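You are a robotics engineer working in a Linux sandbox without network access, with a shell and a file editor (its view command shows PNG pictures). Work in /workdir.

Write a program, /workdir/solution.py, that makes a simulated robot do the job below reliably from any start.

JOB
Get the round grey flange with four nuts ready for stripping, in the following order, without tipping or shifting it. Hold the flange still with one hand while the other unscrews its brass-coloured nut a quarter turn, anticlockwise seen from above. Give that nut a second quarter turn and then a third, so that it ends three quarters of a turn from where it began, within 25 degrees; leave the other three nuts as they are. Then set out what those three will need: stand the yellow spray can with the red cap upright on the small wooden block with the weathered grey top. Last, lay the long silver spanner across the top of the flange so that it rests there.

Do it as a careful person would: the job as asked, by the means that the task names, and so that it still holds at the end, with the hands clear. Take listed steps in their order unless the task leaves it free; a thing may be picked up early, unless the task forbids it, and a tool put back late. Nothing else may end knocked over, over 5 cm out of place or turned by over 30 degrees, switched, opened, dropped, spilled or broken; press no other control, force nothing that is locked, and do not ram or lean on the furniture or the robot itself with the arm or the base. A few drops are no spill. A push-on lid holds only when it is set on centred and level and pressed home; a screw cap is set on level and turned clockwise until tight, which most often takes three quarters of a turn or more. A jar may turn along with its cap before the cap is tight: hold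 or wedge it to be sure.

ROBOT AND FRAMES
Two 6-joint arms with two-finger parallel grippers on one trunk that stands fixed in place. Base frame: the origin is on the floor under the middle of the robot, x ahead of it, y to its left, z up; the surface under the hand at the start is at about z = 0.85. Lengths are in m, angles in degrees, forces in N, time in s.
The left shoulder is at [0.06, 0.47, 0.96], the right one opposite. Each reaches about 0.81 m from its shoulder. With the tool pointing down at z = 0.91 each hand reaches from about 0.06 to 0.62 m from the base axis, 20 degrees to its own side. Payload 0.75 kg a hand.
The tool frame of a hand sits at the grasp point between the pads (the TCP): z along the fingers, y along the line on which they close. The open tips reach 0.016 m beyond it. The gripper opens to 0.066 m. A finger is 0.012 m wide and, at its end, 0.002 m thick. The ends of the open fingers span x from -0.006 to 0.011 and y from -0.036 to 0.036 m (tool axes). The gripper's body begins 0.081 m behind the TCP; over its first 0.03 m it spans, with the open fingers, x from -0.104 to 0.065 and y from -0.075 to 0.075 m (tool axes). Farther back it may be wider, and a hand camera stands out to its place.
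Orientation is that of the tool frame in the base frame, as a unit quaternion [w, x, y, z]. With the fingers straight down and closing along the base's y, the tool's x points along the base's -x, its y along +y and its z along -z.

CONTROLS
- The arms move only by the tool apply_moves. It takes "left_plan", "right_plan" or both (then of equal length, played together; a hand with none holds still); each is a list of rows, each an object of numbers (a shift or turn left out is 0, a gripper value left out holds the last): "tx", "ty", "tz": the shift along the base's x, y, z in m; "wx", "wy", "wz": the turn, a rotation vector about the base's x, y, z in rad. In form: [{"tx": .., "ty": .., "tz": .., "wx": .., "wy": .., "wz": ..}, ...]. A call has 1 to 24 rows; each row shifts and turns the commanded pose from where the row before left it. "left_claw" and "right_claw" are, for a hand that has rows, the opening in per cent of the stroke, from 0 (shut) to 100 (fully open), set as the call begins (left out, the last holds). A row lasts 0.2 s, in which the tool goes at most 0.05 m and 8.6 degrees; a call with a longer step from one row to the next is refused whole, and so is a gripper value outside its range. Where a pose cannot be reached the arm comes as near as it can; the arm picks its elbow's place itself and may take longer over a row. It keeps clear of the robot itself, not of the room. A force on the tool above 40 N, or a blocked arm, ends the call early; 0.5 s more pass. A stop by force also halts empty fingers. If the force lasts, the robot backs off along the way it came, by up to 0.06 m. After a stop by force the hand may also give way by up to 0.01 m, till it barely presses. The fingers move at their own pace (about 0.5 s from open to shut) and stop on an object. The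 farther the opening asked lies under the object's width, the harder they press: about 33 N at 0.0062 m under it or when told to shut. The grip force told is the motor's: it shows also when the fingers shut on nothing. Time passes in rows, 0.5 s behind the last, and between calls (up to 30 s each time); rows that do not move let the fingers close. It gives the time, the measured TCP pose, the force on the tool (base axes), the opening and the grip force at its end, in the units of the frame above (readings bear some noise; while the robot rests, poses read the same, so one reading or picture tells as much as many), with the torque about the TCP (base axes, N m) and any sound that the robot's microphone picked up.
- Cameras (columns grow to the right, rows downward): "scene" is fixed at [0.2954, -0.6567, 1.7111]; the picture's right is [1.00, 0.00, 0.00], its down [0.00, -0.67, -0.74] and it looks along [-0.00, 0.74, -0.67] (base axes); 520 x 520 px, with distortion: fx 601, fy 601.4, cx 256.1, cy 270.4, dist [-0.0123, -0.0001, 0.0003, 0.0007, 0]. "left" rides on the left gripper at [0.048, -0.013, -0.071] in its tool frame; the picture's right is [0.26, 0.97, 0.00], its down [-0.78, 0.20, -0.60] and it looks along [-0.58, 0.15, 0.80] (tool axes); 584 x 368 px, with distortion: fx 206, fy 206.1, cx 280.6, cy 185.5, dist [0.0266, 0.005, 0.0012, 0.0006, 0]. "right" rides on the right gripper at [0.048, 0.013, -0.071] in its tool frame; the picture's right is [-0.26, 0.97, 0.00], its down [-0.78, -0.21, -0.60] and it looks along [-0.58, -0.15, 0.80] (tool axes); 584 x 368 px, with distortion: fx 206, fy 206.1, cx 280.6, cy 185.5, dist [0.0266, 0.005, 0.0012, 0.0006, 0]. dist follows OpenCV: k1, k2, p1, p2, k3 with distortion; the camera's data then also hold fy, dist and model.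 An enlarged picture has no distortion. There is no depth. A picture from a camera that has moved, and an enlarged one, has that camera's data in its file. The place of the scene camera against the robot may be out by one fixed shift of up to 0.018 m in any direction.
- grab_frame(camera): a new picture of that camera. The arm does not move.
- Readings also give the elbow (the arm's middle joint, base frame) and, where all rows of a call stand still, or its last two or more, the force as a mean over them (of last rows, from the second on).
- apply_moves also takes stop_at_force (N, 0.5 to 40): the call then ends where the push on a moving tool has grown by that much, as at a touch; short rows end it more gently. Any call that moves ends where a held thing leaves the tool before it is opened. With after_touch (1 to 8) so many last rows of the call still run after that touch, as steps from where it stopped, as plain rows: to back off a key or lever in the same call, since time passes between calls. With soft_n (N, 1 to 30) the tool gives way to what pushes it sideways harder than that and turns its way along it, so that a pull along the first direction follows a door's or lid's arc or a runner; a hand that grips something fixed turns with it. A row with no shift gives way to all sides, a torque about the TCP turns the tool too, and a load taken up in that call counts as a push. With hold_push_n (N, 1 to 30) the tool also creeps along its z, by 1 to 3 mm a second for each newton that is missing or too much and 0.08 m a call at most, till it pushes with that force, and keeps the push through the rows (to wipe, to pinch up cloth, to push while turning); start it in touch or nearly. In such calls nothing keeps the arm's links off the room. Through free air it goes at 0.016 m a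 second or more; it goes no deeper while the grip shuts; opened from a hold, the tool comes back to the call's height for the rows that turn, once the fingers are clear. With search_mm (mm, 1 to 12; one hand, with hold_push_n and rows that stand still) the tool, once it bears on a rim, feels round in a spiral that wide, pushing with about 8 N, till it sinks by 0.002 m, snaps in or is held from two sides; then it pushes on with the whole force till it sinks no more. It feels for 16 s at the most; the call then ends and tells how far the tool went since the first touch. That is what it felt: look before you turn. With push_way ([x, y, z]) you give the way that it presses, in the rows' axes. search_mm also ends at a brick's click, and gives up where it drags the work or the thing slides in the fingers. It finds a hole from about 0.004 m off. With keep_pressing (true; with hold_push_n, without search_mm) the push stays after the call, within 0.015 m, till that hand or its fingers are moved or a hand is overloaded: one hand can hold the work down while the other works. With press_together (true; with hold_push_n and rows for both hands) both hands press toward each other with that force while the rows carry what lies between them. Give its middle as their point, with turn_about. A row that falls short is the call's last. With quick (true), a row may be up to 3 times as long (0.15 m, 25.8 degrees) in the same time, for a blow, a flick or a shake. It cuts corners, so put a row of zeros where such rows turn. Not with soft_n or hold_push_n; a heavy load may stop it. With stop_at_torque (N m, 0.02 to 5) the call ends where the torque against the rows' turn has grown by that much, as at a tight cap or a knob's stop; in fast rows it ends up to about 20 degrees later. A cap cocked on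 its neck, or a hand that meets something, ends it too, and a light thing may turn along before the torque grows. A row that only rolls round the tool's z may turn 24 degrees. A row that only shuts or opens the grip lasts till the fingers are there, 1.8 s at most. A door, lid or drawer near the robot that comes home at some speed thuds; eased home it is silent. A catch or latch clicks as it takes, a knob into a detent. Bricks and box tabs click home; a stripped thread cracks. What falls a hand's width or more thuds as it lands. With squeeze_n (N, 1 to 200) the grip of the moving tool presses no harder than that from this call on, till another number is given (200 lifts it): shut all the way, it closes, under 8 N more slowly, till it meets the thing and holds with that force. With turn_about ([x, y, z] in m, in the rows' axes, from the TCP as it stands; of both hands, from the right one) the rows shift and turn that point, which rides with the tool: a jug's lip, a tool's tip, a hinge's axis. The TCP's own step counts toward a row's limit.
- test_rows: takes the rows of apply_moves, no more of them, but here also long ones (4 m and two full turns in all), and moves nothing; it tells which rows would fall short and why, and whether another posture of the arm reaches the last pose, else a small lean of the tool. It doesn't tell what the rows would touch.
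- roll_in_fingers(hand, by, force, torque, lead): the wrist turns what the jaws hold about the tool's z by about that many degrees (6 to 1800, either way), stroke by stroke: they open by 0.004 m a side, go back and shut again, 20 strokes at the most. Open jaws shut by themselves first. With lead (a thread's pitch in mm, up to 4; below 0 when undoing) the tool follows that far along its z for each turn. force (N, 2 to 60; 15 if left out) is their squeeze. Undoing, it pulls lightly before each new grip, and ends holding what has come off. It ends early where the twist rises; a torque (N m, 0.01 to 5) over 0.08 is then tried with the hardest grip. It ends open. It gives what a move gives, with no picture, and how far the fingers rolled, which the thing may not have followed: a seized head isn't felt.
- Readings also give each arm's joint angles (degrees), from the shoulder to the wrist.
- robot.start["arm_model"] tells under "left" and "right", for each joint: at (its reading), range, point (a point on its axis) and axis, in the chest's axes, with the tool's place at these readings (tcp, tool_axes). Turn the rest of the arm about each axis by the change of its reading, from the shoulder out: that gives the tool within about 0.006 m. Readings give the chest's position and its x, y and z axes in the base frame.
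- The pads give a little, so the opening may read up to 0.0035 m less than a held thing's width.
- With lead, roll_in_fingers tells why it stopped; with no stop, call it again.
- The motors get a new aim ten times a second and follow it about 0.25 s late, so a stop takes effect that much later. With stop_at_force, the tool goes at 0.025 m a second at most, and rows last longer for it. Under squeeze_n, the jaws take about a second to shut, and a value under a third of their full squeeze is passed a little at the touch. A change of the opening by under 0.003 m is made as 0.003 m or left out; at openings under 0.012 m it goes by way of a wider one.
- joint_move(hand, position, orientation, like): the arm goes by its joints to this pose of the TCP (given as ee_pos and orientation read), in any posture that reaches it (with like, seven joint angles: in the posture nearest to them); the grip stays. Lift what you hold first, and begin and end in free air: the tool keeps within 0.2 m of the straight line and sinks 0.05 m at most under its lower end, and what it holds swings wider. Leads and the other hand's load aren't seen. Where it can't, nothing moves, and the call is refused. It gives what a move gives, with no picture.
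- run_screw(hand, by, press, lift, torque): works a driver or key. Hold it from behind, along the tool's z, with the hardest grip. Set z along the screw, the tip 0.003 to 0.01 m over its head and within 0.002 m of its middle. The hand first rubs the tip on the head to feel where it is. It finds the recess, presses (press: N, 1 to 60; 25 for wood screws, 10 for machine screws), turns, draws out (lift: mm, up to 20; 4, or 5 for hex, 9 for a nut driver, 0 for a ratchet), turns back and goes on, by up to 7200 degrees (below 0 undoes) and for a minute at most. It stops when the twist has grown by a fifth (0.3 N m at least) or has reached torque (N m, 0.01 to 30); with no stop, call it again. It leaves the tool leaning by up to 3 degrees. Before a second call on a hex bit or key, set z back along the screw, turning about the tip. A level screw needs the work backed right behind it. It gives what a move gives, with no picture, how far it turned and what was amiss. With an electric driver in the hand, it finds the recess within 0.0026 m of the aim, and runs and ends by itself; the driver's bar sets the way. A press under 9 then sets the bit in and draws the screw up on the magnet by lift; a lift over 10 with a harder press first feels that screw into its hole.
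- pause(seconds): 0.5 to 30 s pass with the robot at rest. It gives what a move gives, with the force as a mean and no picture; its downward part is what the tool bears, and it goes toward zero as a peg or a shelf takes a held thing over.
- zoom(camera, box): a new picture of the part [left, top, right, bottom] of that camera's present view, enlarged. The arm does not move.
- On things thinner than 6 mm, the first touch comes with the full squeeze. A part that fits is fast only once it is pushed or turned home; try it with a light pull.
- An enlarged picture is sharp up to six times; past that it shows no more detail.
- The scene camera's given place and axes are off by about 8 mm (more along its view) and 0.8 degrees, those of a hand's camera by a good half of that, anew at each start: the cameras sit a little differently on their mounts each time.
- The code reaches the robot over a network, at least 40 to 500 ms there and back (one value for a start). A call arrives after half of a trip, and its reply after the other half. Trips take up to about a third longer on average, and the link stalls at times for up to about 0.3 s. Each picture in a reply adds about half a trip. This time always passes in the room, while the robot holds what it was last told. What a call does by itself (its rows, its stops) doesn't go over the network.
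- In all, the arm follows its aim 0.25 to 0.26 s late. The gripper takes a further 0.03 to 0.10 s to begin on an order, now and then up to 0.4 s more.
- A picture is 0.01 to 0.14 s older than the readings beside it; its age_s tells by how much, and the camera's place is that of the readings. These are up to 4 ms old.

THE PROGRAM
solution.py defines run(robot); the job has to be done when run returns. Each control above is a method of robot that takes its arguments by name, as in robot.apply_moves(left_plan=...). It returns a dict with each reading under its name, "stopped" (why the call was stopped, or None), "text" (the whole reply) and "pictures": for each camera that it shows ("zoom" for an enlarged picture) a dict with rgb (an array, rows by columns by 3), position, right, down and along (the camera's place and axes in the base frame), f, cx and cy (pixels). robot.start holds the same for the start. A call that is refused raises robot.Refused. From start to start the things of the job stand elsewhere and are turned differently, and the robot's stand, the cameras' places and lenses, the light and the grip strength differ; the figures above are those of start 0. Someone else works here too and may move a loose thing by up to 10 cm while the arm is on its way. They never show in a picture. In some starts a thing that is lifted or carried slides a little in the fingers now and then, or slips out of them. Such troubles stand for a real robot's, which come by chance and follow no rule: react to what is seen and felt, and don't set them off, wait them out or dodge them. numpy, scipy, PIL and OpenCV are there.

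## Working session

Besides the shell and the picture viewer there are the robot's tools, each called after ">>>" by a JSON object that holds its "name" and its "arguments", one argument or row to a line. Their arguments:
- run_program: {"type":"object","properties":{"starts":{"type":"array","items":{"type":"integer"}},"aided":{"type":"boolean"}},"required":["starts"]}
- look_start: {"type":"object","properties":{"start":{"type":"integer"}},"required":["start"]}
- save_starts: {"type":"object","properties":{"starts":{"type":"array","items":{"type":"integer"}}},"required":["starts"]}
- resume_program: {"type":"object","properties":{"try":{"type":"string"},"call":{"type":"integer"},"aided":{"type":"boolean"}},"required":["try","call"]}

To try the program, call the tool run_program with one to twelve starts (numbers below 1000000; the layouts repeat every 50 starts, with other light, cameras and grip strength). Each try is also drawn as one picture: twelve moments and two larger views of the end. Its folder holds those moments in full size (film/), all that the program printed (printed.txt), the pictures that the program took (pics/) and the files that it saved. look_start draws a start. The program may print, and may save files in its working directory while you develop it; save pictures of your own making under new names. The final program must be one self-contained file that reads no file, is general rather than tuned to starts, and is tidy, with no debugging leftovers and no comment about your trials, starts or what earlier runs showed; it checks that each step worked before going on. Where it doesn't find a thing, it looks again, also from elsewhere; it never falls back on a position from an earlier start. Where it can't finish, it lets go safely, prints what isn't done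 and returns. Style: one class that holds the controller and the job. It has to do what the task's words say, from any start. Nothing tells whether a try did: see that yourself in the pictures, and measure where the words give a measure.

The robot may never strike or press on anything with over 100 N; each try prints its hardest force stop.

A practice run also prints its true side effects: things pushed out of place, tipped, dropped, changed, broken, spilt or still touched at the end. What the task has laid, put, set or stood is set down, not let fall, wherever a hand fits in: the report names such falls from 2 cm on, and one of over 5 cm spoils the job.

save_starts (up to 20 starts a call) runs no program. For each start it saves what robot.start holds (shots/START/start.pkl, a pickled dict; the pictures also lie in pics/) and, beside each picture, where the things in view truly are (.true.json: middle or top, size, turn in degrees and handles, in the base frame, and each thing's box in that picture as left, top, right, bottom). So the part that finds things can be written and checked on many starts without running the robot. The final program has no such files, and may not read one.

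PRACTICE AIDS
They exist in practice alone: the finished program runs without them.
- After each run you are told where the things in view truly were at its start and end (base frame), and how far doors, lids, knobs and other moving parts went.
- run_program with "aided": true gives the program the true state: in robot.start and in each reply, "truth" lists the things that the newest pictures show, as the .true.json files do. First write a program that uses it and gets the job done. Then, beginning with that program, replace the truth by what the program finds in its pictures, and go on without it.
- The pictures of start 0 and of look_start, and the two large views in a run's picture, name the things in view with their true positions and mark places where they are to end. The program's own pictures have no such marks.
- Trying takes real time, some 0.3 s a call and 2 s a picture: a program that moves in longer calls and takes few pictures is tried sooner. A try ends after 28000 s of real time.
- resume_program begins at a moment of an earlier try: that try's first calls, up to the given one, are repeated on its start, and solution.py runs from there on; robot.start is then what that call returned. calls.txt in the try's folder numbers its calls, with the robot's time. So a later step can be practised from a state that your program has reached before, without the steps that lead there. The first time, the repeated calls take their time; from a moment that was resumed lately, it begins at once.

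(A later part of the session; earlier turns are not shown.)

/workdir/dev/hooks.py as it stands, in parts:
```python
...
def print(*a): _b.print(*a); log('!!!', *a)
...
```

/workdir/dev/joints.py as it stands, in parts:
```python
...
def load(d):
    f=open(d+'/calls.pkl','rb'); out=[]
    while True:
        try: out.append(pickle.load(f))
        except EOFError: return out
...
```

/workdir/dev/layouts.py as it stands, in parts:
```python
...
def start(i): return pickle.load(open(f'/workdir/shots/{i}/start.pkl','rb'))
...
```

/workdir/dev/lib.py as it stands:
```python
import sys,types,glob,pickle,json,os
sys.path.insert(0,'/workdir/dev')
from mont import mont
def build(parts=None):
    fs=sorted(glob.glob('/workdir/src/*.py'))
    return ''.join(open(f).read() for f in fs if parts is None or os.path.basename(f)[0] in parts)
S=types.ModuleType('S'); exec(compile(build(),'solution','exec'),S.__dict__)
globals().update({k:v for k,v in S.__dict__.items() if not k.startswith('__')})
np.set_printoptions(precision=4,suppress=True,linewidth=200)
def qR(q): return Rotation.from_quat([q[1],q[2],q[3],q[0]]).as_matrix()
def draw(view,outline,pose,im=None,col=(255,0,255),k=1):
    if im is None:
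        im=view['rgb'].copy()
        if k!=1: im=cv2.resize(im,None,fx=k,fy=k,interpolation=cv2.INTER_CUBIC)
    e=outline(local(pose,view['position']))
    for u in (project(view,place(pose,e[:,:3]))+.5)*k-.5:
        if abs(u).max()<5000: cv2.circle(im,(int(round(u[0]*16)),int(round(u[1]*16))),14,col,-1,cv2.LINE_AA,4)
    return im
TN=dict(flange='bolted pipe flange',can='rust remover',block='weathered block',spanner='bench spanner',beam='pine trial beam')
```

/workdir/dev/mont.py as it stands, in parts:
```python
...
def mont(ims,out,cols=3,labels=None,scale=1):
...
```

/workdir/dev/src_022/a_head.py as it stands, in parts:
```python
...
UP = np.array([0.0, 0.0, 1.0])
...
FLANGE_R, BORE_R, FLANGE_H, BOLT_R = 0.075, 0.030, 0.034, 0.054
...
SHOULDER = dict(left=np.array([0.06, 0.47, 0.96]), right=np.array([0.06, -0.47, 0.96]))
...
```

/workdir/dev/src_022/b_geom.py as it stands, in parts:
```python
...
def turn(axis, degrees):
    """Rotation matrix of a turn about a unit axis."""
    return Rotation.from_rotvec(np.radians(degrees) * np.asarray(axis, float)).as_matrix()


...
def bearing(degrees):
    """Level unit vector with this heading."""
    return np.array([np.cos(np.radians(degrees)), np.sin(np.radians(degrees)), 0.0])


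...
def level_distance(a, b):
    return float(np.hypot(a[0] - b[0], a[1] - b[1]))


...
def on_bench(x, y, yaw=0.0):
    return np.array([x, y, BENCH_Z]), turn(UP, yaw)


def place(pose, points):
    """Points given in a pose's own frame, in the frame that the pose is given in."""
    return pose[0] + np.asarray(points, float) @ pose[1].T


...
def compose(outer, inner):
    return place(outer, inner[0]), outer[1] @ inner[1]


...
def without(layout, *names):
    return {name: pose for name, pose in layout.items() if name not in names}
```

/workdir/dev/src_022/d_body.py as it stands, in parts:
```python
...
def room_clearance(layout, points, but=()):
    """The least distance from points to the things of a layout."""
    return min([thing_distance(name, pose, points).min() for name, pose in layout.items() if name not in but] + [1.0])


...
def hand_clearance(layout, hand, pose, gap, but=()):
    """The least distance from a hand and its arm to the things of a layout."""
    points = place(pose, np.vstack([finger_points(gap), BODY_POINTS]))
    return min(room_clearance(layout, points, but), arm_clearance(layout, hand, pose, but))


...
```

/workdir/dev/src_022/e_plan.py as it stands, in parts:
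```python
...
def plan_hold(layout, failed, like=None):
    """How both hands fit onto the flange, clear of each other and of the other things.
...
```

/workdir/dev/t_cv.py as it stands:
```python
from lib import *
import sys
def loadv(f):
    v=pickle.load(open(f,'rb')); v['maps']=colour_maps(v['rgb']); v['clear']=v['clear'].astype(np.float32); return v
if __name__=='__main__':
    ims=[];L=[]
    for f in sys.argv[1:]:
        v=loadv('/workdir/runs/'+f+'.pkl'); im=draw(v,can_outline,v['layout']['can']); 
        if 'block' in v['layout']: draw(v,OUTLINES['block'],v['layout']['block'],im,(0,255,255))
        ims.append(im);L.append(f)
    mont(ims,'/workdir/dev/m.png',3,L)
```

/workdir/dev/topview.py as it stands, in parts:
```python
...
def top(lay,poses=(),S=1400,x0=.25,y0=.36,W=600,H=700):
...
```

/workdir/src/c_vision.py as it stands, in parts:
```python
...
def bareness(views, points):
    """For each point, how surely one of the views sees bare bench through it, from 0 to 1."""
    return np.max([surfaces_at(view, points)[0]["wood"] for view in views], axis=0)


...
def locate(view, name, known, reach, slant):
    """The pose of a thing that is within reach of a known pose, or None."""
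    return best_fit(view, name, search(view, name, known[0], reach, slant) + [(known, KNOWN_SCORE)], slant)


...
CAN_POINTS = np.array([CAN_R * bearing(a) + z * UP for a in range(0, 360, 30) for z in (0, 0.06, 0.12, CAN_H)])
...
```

```bash
cd /workdir/dev && cat > t_bare.py <<'E'
from t_cv import *
run='023_start50'
fs=sorted(glob.glob(f'/workdir/runs/{run}/v*.pkl'))
ends=np.array([[(side*x,y,0) for x in (0.10,0.115,0.13,0.145) for y in np.linspace(-0.026,0.026,5)] for side in (1,-1)])
ims=[]
for f in fs:
    n=int(os.path.basename(f)[1:4])
    if n not in (0,1,2,6,7,8,9,10,11,310,314) : continue
    v=loadv(f)
    if 'wood' not in v: continue
    fl=locate(v,'flange',on_bench(.555,.175),.06,3)
    if fl is None: print(f[-14:],'no flange'); continue
    out=[]
    for yaw,sh in ((-21,0.008),(-21,-0.024),(69,0),(69,0.024)):
        laid=compose((fl[0],np.eye(3)),(sh*bearing(yaw)+FLANGE_H*UP,turn(UP,yaw)))
        out.append(bareness([v],place(laid,ends)).mean(axis=1).round(2))
    laid=compose(on_bench(.5476,.1861),(0.008*bearing(-21)+FLANGE_H*UP,turn(UP,-21)))
    print(f[-14:],(fl[0]*1000).round(),*out,'| as placed',bareness([v],place(laid,ends)).mean(axis=1).round(2))
E
OMP_NUM_THREADS=1 python3 t_bare.py; sed -n 1,58p ../runs/023_start50/log.txt | grep "  v\|best_fit\|level (" | cut -c1-120
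```

```text
/v000_left.pkl [582. 151. 845.] [0.12 0.8 ] [0.41 0.85] [1. 0.] [1. 0.] | as placed [0.41 0.9 ]
v000_right.pkl no flange
v001_scene.pkl [566. 172. 856.] [0.59 1.  ] [0.79 0.79] [1.   0.23] [1.   0.12] | as placed [0.9 0.9]
v002_scene.pkl [566. 166. 861.] [0.1 0.6] [0.5 0.1] [1.   0.53] [1.   0.22] | as placed [0.45 0.25]
v006_scene.pkl [566. 170. 847.] [0.57 1.  ] [0.8  0.78] [1.   0.34] [1.   0.15] | as placed [0.87 0.9 ]
v007_scene.pkl [566. 166. 850.] [0.1 0.6] [0.56 0.1 ] [1.  0.6] [1.   0.25] | as placed [0.45 0.3 ]
/v008_left.pkl [569. 163. 847.] [0.19 0.5 ] [0.54 0.  ] [0.89 0.4 ] [0.95 0.39] | as placed [0.47 0.  ]
/v009_left.pkl no flange
/v010_left.pkl [567. 160. 850.] [0.2 0.5] [0.6 0. ] [0.7 0.4] [0.85 0.37] | as placed [0.49 0.1 ]
v310_scene.pkl [548. 191. 846.] [0.69 1.  ] [0.84 0.74] [1.   0.26] [1.   0.15] | as placed [0.69 1.  ]
/v314_left.pkl [546. 133. 844.] [0.03 0.11] [0.27 0.15] [1. 0.] [1. 0.] | as placed [0.22 0.85]
  v000_left
  v000_right
  v001_scene
  > best_fit (flange, 0.8) -> ([566.9 175.8 853.6] yaw 0.0 tilt 0.7)
  v002_scene
  > best_fit (can, 0.8) -> ([284.6 -152.3 848.0] yaw 0.0 tilt 0.2)
  > best_fit (block, 0.8) -> ([374.2 -3.4 850.0] yaw 67.0 tilt 0.5)
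  > best_fit (spanner, 0.8) -> ([395.8 297.1 850.2] yaw -76.2 tilt 0.5)
  > best_fit (beam, 0.8) -> ([535.8 -183.0 846.4] yaw 89.3 tilt 0.5)
  v006_scene
  > best_fit (flange, 0.8) -> ([565.9 168.1 848.7] yaw 0.0 tilt 0.2)
  v007_scene
  > best_fit (can, 0.8) -> ([284.5 -153.9 849.3] yaw 0.0 tilt 0.3)
  > best_fit (block, 0.8) -> ([374.4 -3.4 849.8] yaw 67.0 tilt 0.6)
  > best_fit (spanner, 0.8) -> ([395.9 296.6 850.2] yaw -76.2 tilt 0.5)
  > best_fit (beam, 0.8) -> ([535.8 -182.7 845.9] yaw 89.3 tilt 0.5)
  v008_left
  > best_fit (flange, 4) -> ([569.4 163.4 847.1] yaw -0.0 tilt 2.3)
  v009_left
  > level (left, 16.89) -> ([567.0 160.3 850.0] yaw 16.9 tilt 0.0)
  v010_left
  v014_right
  > best_fit (flange, 4) -> ([581.9 164.3 851.5] yaw -0.0 tilt 1.2)
  v015_right
  > level (right, 16.89) -> ([572.6 167.7 850.0] yaw 16.9 tilt 0.0)
  v016_scene
  > best_fit (can, 0.8) -> ([290.5 -149.3 846.4] yaw 0.0 tilt 0.1)
  > best_fit (block, 0.8) -> ([380.7 -0.6 848.9] yaw 67.1 tilt 0.7)
  v019_right
  > best_fit (can, 2) -> ([301.6 -155.4 841.4] yaw -0.0 tilt 0.9)
```

```bash
cd /workdir && grep -h -A1 "^== let_go" runs/02[1-3]_start*/log.txt runs/019_start*/log.txt | grep "slope" | sed 's/.*\[//; s/\]//' | awk '{printf "%s ", $3}'; echo; cd dev; cat > t_aside.py <<'E'
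from t_cv import *
from topview import top
run='023_start50'
V=[loadv(f'/workdir/runs/{run}/{n}.pkl') for n in ('v001_scene','v006_scene','v010_left','v016_scene','v019_right')]
fs=sorted(glob.glob(f'/workdir/runs/{run}/v*.pkl')); k=[i for i,x in enumerate(fs) if 'v019' in x][0]
layout=pickle.load(open(fs[k+1],'rb'))['layout']
print({k:(p[0]*1000).round() for k,p in layout.items()})
hold=plan_hold(without(layout,'can'),[])
can, others, pressing = layout["can"][0], without(layout, "can"), compose(layout["flange"], hold.pose)
print('can room',hand_clearance(dict(can=layout['can']),'right',pressing,hold.gap))
for distance, way in product(np.arange(0.06, 0.26, 0.02), range(0, 360, 15)):
    spot = can + distance * bearing(way)
    path = np.vstack([foot + CAN_POINTS for foot in np.linspace(can, spot, 5)[1:]])
    footing = [spot + r * bearing(a) for r in (0.02, 0.05) for a in range(0, 360, 30)]
    r=level_distance(spot, SHOULDER["right"]); c=room_clearance(others, path); h=hand_clearance(dict(can=on_bench(*spot[:2])), "right", pressing, hold.gap); b=bareness(V, footing)
    if 0.28<r<0.57 and c>0.01 and h>0.04 and (b>.5).mean()>.7: print(f'{distance:.2f} {way} {(spot[:2]*1000).round()} r {r:.3f} room {c:.3f} hand {h:.3f} bare {b.min():.2f} {(b>.5).mean():.2f}')
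mont([top(layout,[(pressing,hold.gap,(0,0,255))],x0=.15,y0=.25,H=900,W=700),V[3]['rgb'],V[4]['rgb']],'/workdir/dev/m.png',3,['a','b','c'],.7)
E
OMP_NUM_THREADS=1 python3 t_aside.py | head -30
```

```text
885.9 888.7 885.6 888.6 886.4 885.1 886.1 886.6 885.9 887.0 886.6 886.2 894.4 889.8 947.5 887.5 886.8 904.3 881.9 898.1 886.6 885.8 885.9 886.2 886.3 889.0 885.3 885.6 886.1 886.9 886.6 896.3 
{'flange': array([573., 168., 850.]), 'can': array([ 302., -155.,  850.]), 'block': array([381.,  -1., 850.]), 'spanner': array([402., 299., 850.]), 'beam': array([ 542., -181.,  850.])}
can room -0.014692008185735135
0.06 315 [ 344. -198.] r 0.393 room 0.073 hand 0.042 bare 0.00 0.79
0.06 330 [ 354. -185.] r 0.409 room 0.069 hand 0.045 bare 0.00 0.79
0.08 0 [ 382. -155.] r 0.450 room 0.041 hand 0.053 bare 0.00 0.71
0.08 15 [ 379. -135.] r 0.463 room 0.021 hand 0.041 bare 0.00 0.79
0.08 300 [ 342. -225.] r 0.373 room 0.080 hand 0.046 bare 0.00 0.88
0.08 315 [ 358. -212.] r 0.394 room 0.075 hand 0.061 bare 0.00 0.79
0.08 345 [ 379. -176.] r 0.434 room 0.061 hand 0.061 bare 0.00 0.71
0.10 15 [ 398. -130.] r 0.480 room 0.019 hand 0.054 bare 0.25 0.88
0.10 300 [ 352. -242.] r 0.370 room 0.083 hand 0.059 bare 0.00 0.75
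0.12 15 [ 418. -124.] r 0.497 room 0.018 hand 0.069 bare 0.21 0.83
0.14 0 [ 442. -155.] r 0.495 room 0.025 hand 0.105 bare 0.00 0.79
0.14 15 [ 437. -119.] r 0.515 room 0.018 hand 0.083 bare 0.17 0.96
0.16 15 [ 456. -114.] r 0.533 room 0.011 hand 0.097 bare 0.41 0.96
0.20 315 [ 443. -297.] r 0.420 room 0.022 hand 0.162 bare 0.00 0.79
```

View /workdir/dev/m.png

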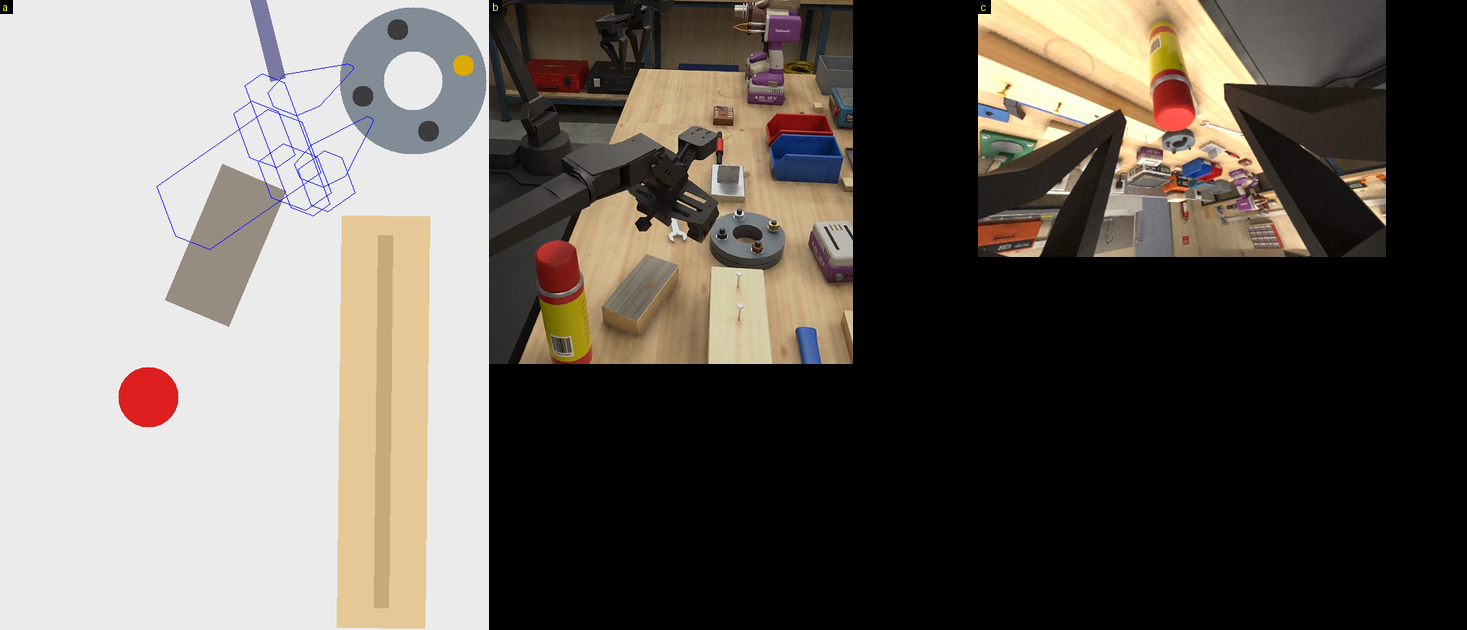

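```bash
cd /workdir && grep -l "in at_rest \[[0-9.]* [0-9.]* \(894.4\|896.3\|904.3\|881.9\)\]" runs/0{19,21,22}_start*/log.txt; awk '/== hold_flange/{n++} n==5||n==6' runs/023_start73/log.txt | awk '/== hold_flange/{f=1} /== withdraw/{f=0} f' | grep -v "settle\|  v[0-9]\|best_fit\|level_on" | sed -e 's/ o \[[0-9.]*\] -\?[0-9]* / /; s/ 0d err/ err/; s/gap [0-9.]* 0N//' | cut -c1-200; cat dev/t_calls.py
```

```text
runs/019_start9/log.txt
runs/022_start31/log.txt
runs/022_start34/log.txt
== hold_flange
#163 t532 R1 right_claw=93.9 [415.9 35.3 1004.7] cmd [0.0 0.0 0.0] err [-0.8 0.9 -7.3] rot 1.3 F [8 12 8]  
#164 t538 R24 [496.7 184.0 967.3] cmd [79.7 149.6 -34.2] 115d err [1.1 -0.9 -3.2] rot 3.0 F [-1 4 1]  
#165 t539 R3 [496.5 184.6 959.0] cmd [0.5 3.2 -10.5] err [-0.7 -2.6 2.2] rot 3.2 F [-1 -13 6]  
  > level (right) -> ([562.0 239.4 850.0] yaw -0.0 tilt 0.0)
     skew [1.7 -1.5 6.8] rise [9.0]
  > plan_hold () -> (5.48, ([-2.2 80.8 68.5] yaw -162.9 tilt 105.7), 0.062, [-2.1773  0.0473], 40.94, [   0.1179    0.0734   -0.0014   15.7463 -113.7454   65.6179   -2.1773    0.0473])
#167 t545 R4 [496.8 185.2 948.2] cmd [9.3 -3.3 -18.7] 4d err [-9.0 3.9 7.9] rot 4.0 F [2 7 1]  
    right hand out of reach, approached as far as the arm can: row 2 (row 2: joint 2 at its end (1 is at the shoulder); short by 0.007 m and 2.0 degrees)
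#168 t546 R3 [504.8 179.7 933.2] cmd [9.0 -3.9 -11.7] 4d err [-1.0 -1.6 -3.3] rot 0.8 F [-4 -16 8]  
  > level (right) -> ([561.5 240.1 850.0] yaw 0.0 tilt 0.0)
     skew [1.4 -1.4 6.8] rise [7.3]
#170 t548 R3 [506.8 182.1 931.0] cmd [0.6 2.3 -8.9] err [1.4 0.1 6.7] rot 0.4 F [-3 -18 9]  
#171 t549 R2 [506.2 182.1 927.4] cmd [-1.4 -0.1 -7.5] err [0.8 0.1 3.9] rot 0.5 F [-2 -11 8]  
== press_flange
#172 t552 R14 hold_push_n=3 keep_pressing=True [504.2 177.6 911.2] cmd [0.0 0.0 0.0] err [-2.0 -4.5 -16.2] rot 3.1 F [2 8 3]  
#173 t555 R14 hold_push_n=3 keep_pressing=True [501.5 175.2 903.9] cmd [0.0 0.0 0.0] err [-2.7 -2.4 -7.3] rot 5.1 F [1 -1 2]  stopped in row 13 (right hand): the force on the tool passed its limit at 
    stopped in row 13 (right hand): the force on the tool passed its limit at 42 N (the readings are from after the stop); the commanded pose is now the measured one
#174 t559 R14 hold_push_n=3 keep_pressing=True [499.1 173.4 911.9] cmd [0.0 0.0 0.0] err [-2.4 -1.8 8.0] rot 4.4 F [12 13 9]  
  = hold miss [-12.7 -6.8 0.2] tip r [78.5 1.7] slack [11.0]
!!! Trouble: the right hand missed the flange's top.
== hold_flange
#195 t637 R1 right_claw=93.9 [416.6 36.4 1005.4] cmd [0.0 0.0 0.0] err [-1.2 0.7 -0.9] rot 3.5 F [-4 -6 -3]  
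#196 t643 R24 [501.8 177.8 981.6] cmd [84.7 143.2 -31.4] 81d err [0.5 -1.8 7.6] rot 2.7 F [-2 -12 5]  
#197 t643 R1 [501.3 177.6 975.8] cmd [0.0 0.0 0.0] err [-0.5 -0.2 -5.8] rot 3.4 F [1 -9 5]  
#198 t644 R3 [501.6 177.7 976.8] cmd [2.6 5.9 -13.7] err [-2.3 -5.8 14.7] rot 3.3 F [0 -4 4]  
    right hand out of reach, approached as far as the arm can: row 1 (row 1: joint 2 at its end (1 is at the shoulder); short by 0.006 m and 0.0 degrees)
#199 t645 R3 [502.3 184.0 921.7] cmd [2.3 5.8 -14.4] 3d err [-1.6 0.5 -40.7] rot 3.1 F [-0 14 -12]  
#200 t647 R3 [502.2 183.9 955.1] cmd [1.6 -0.5 11.2] err [-1.7 0.4 22.2] rot 1.7 F [0 -8 2]  
  > level (right) -> ([562.5 234.8 850.0] yaw 0.0 tilt 0.0)
     skew [1.5 -0.9 4.9] rise [8.1]
  > plan_hold () -> (4.08, ([-5.7 78.3 70.5] yaw 10.1 tilt 103.6), 0.062, [-3.8173  1.3102], -148.8, [   0.335     0.0719   -7.4034   13.5678   62.4083 -123.6733   -3.8173    1.3102])
#202 t654 R4 [509.9 175.4 919.4] cmd [7.9 -7.6 -14.3] 4d err [-0.2 -0.9 -21.4] rot 2.9 F [2 10 -11]  
#203 t654 R2 [509.5 177.3 923.5] cmd [0.2 0.9 5.4] err [-0.6 1.0 -1.3] rot 3.3 F [-0 -1 -8]  
#204 t656 R3 [511.1 177.4 933.9] cmd [0.6 -1.0 8.4] err [1.0 1.1 2.0] rot 3.0 F [1 8 -10]  
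  > level (right) -> ([564.7 235.6 850.0] yaw -0.0 tilt 0.0)
     skew [1.6 -0.8 4.9] rise [9.7]
#206 t657 R3 [512.9 175.8 934.7] cmd [1.3 -0.3 -9.6] err [0.5 -1.3 10.4] rot 2.4 F [3 17 -10]  
#207 t658 R3 [514.8 175.5 937.7] cmd [-0.5 1.3 -10.1] err [2.4 -1.6 13.1] rot 1.4 F [-1 -4 2]  
#208 t659 R3 [512.6 176.7 939.5] cmd [-2.4 1.6 -12.1] err [0.2 -0.4 13.9] rot 0.2 F [1 5 0]  
#209 t660 R3 [512.0 176.3 933.0] cmd [-0.2 0.4 -13.3] err [-0.4 -0.8 6.8] rot 0.5 F [1 3 4]  
#210 t662 R3 [511.8 176.2 924.3] cmd [0.4 0.8 -9.0] err [-0.6 -0.9 0.3] rot 0.5 F [1 3 4]  
== press_flange
#211 t665 R14 hold_push_n=3 keep_pressing=True [504.8 170.2 900.8] cmd [0.0 0.0 0.0] err [-7.0 -6.0 -23.5] rot 1.9 F [8 12 -0]  
#212 t668 R14 hold_push_n=3 keep_pressing=True [502.3 168.0 903.5] cmd [0.0 0.0 0.0] err [-2.5 -2.2 2.7] rot 3.1 F [11 14 6]  
  = hold miss [-11.0 -9.3 -8.0] tip r [83.3 -7.1] slack [8.8]
!!! Trouble: the right hand missed the flange's top.
from lib import *
def calls(run):
    f=open(f'/workdir/runs/{run}/calls.pkl','rb'); out=[]
    while True:
        try: out.append(pickle.load(f))
        except EOFError: return out
if __name__=='__main__':
  for n,name,kw,r in calls(sys.argv[1]):
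    if int(sys.argv[2])<=n<=int(sys.argv[3]) and 'right_ee_pos' in r:
        h=sys.argv[4]
        P=(np.array(r[h+'_ee_pos']),qR(r[h+'_orientation']))
        print(n,P[0],'slack %.3f'%reach_slack(h,P),r[h+'_joint angles'],r[h+'_force'],r[h+'_moment'],(r['stopped'] or '')[:16])
        if len(sys.argv)>5:
            for q in kw.get(h+'_plan',[])[:7]: print('      ',np.array(list(q.values())))
```

```bash
cd /workdir/dev && python3 t_calls.py 023_start73 205 212 right; python3 t_calls.py 023_start73 170 174 right;  OMP_NUM_THREADS=1 python3 - <<'E'
from t_cv import *
import pickle
s=pickle.load(open('/workdir/shots/23/start.pkl','rb'))
for j in s['arm_model']['right']['joints'] if 'joints' in s['arm_model']['right'] else s['arm_model']['right'].items(): print(j)
ims=[]
for n in (205,169):
    v=loadv(glob.glob(f'/workdir/runs/023_start73/v{n}_*.pkl')[0]); ims.append(v['rgb'])
mont(ims,'/workdir/dev/m.png',2,['205','169'],1)
E
```

```text
206 [0.5129 0.1758 0.9347] slack -0.001 [58.9, 71.6, 0.0, 19.8, -46.9, 22.1, 109.5] [2.6, 16.7, -10.5] [-0.26, 0.22, -0.36] 
207 [0.5148 0.1755 0.9377] slack -0.001 [58.9, 71.4, 0.0, 20.3, -49.8, 21.6, 112.6] [-0.8, -3.8, 1.6] [-0.09, 0.16, -0.21] 
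208 [0.5126 0.1767 0.9395] slack -0.000 [59.2, 70.7, 0.0, 22.0, -55.0, 20.5, 118.3] [1.1, 4.6, 0.0] [-0.22, 0.18, -0.4] 
209 [0.512  0.1763 0.933 ] slack 0.000 [59.2, 70.2, 0.0, 24.7, -61.4, 19.1, 124.9] [0.8, 2.8, 3.8] [-0.18, 0.2, -0.39] 
210 [0.5118 0.1762 0.9243] slack -0.001 [59.2, 70.5, 0.0, 25.8, -65.1, 18.5, 128.9] [0.8, 2.9, 3.9] [-0.18, 0.1, -0.46] 
211 [0.5048 0.1702 0.9008] slack 0.005 [59.3, 67.7, 0.0, 36.5, -93.7, 16.3, 157.7] [8.3, 12.3, -0.1] [-0.63, 0.58, 0.29] 
212 [0.5023 0.168  0.9035] slack 0.009 [59.5, 66.4, 0.0, 39.7, -104.5, 17.0, 168.6] [10.9, 14.2, 5.9] [-0.8, 0.69, 0.21] 
170 [0.5068 0.1821 0.931 ] slack -0.000 [58.2, 70.6, 0.0, 22.0, -36.0, 18.1, -77.8] [-2.9, -18.0, 9.3] [-0.35, 0.12, -0.31] 
171 [0.5062 0.1821 0.9274] slack 0.000 [58.2, 69.8, 0.0, 24.6, -40.3, 16.0, -73.3] [-1.9, -10.8, 7.9] [-0.16, 0.01, -0.1] 
172 [0.5042 0.1776 0.9112] slack 0.005 [58.2, 67.6, 0.0, 33.8, -75.1, 10.8, -38.5] [2.4, 8.1, 2.7] [-0.22, -0.12, -0.67] 
173 [0.5015 0.1752 0.9039] slack 0.007 [58.3, 66.9, 0.0, 38.2, -105.7, 11.1, -7.0] [0.6, -1.1, 2.1] [-0.22, 0.23, 0.37] stopped in row 1
174 [0.4991 0.1734 0.9119] slack 0.011 [58.4, 65.6, 0.0, 42.2, -133.0, 14.7, 21.0] [12.5, 12.7, 8.8] [-1.17, 1.3, 0.0] 
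('at', [-0.05, -19.31, 0.0, 90.76, -0.08, 108.85, -0.01])
('range', [[-175.0, 175.0], [-104.0, 70.0], [0.0, 0.0], [2.0, 178.0], [-175.0, 175.0], [-105.0, 126.0], [-175.0, 175.0]])
('point', [[0.06, -0.47, -0.0481], [0.06, -0.47, 0.0], [0.06, -0.47, 0.0], [0.017, -0.47, 0.3028], [0.2066, -0.4701, 0.3664], [0.3014, -0.4702, 0.3982], [0.3009, -0.4704, 0.2935]])
('axis', [[0.0, 0.0, 1.0], [0.0009, 1.0, 0.0], [0.0, 0.0, 0.0], [0.0009, 1.0, 0.0], [0.9481, -0.0008, 0.318], [0.0013, 1.0, -0.0014], [-0.0054, -0.0014, -1.0]])
('slides', [False, False, False, False, False, False, False])
('tcp', [0.3004, -0.4705, 0.1985])
('tool_axes', [[-1.0, 0.0019, 0.0046], [0.0019, 1.0, -0.0014], [-0.0046, -0.0014, -1.0]])
```

View /workdir/dev/m.png

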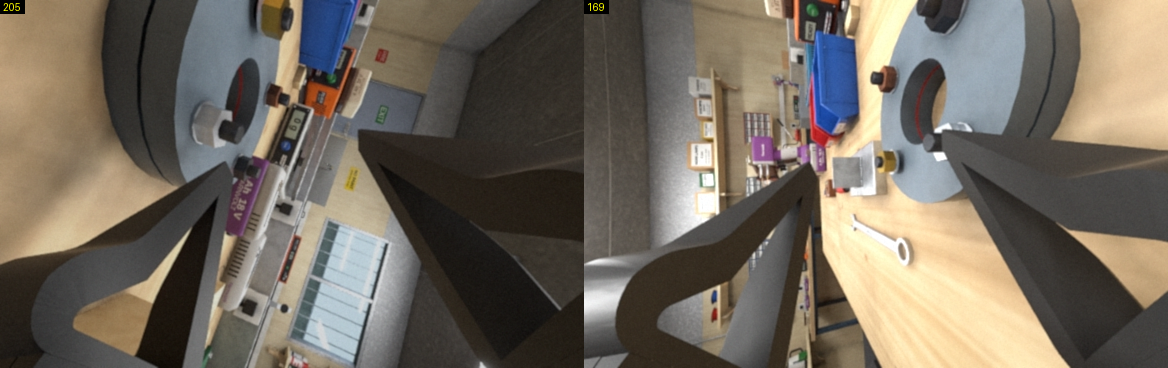

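```bash
cd /workdir && for r in 019_start9 022_start31 022_start34; do grep -B4 -A6 "in at_rest \[[0-9.]* [0-9.]* \(894.4\|896.3\|904.3\|881.9\)\]" runs/$r/log.txt | grep "at_rest\|hold_push\|!!!\|best_fit\|==" | cut -c1-130 | sed "s/^/$r /"; done; cat dev/t_sp3.py | head -40
```

```text
019_start9 == put_down
019_start9 #193 t319 L14 hold_push_n=3 [389.8 38.7 903.5] cmd [0.0 0.0 0.0] 0d err [0.9 -1.5 -8.1] rot 2.0 F [15 -20 7] gap 15.6 33N o [1170.
019_start9 #194 t322 L14 hold_push_n=3 [390.0 38.3 903.5] cmd [0.0 0.0 0.0] 0d err [0.2 -0.4 0.0] rot 1.8 F [14 -19 10] gap 15.6 33N o [1170.
019_start9 == let_go
019_start9   = slope -0.4 in at_rest [386.2 37.4 896.3]
019_start9   > best_fit (spanner, 2) -> ([394.4 38.8 883.5] yaw -167.3 tilt 0.1)
022_start31 == put_down
022_start31 #189 t298 L14 hold_push_n=3 [328.0 122.0 908.6] cmd [0.0 0.0 0.0] 0d err [0.3 0.6 -4.2] rot 1.4 F [2 -2 1] gap 0.0 24N o [1173.1] 
022_start31 == let_go
022_start31   = slope 0.7 in at_rest [329.3 125.3 894.4]
022_start31 !!! Trouble: the spanner is not between the fingers.
022_start31 == withdraw
022_start34 == put_down
022_start34 #191 t307 L14 hold_push_n=3 [489.0 207.1 920.3] cmd [0.0 0.0 0.0] 0d err [-0.1 0.0 -0.1] rot 1.3 F [5 3 10] gap 15.6 33N o [1180.8
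022_start34 == let_go
022_start34   = slope -0.7 in at_rest [487.2 211.0 904.3]
022_start34   > best_fit (spanner, 2) -> None
022_start34 #221 t366 L14 hold_push_n=3 [496.4 216.8 898.4] cmd [0.0 0.0 0.0] 0d err [0.2 -0.8 -16.8] rot 0.2 F [1 -2 4] gap 15.6 33N o [1182.
022_start34 #222 t369 L14 hold_push_n=3 [496.6 216.9 891.5] cmd [0.0 0.0 0.0] 0d err [0.2 0.1 -6.9] rot 0.4 F [1 -1 8] gap 15.6 33N o [1182.1]
022_start34 #223 t372 L14 hold_push_n=3 [496.6 216.9 891.5] cmd [0.0 0.0 0.0] 0d err [0.0 0.0 0.0] rot 0.4 F [-2 0 7] gap 15.6 33N o [1182.2] 
022_start34 == let_go
022_start34   = slope -0.1 in at_rest [471.0 210.9 881.9]
022_start34   > best_fit (spanner, 2) -> ([491.4 215.6 886.4] yaw 12.0 tilt 0.7)
from t_cv import *
import re
def variant(w):
    def o(eye):
        e=spanner_outline(eye); e[:,6:]+=w*LIGHTER; return e
    return o
V={'masked':(0,True),'L.5':(0.5,False),'L1':(1.0,False)}
part=int(sys.argv[1]); k=0
for d in sorted(glob.glob('/workdir/runs/02[12]*')+glob.glob('/workdir/runs/019*')):
    L=open(d+'/log.txt').read().split('\n'); cur=None; todo=[]
    for l in L:
        m=re.match(r'  (v\d+_\w+)',l)
        if m and not ('scene' in l and cur and 'scene' in cur and int(l[3:6])==int(cur[1:4])+1): cur=m.group(1)
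        if 'best_fit (spanner' in l and cur not in todo: todo.append(cur)
    seenkeys=set()
    for name in todo:
        v=loadv(f'{d}/{name}.pkl'); lay=v['layout']; T=v['truth'].get('bench spanner')
        key=(name[5:],str(T['centre']))
        if key in seenkeys or 'flange' not in lay: continue
        seenkeys.add(key); k+=1
        if k%2!=part: continue
        scene='scene' in name; slant=0.8 if scene else 2
        near,reach=((0.45,0),0.62) if scene else (lay['spanner'][0],0.14)
        mc=masked(v,[place(lay['can'],CAN_POINTS)] if 'can' in lay else [],0); m=masked(mc,[place(lay['flange'],FLANGE_POINTS)],0)
        c=search(m,'spanner',on_bench(*near[:2])[0],reach,slant)
        if level_distance(lay['flange'][0],near)<reach+.07:
            c=[(p,s) for p,s in c if thing_distance('flange',lay['flange'],place(p,CORES['spanner'])).min()>0]+search(m,'spanner',lay['flange'][0]+TOP['flange']*UP,0.07,slant)
        if 'spanner' in lay: c.append((lay['spanner'],KNOWN_SCORE))
        out=[]
        for vn,(w,mask) in V.items():
            good=bad=0
            for p,sc in c:
                f,s,vis=fit(m if mask else mc,variant(w),p,[0.02,0.02,0.004*slant,slant,slant,8],0.008); mt=0.85*s*min(1,vis/0.4)+0.15*sc
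                ok=level_distance(f[0],T['centre'])<0.04 and abs(wrap(yaw_of(f)-T['yaw'],180))<7
                if ok: good=max(good,mt)
                else: bad=max(bad,mt)
            out+=[good,bad]
        print(d[14:],name,'ON' if T['centre'][2]>0.86 else 'bench',' '.join('%.2f'%x for x in out),flush=True)
```

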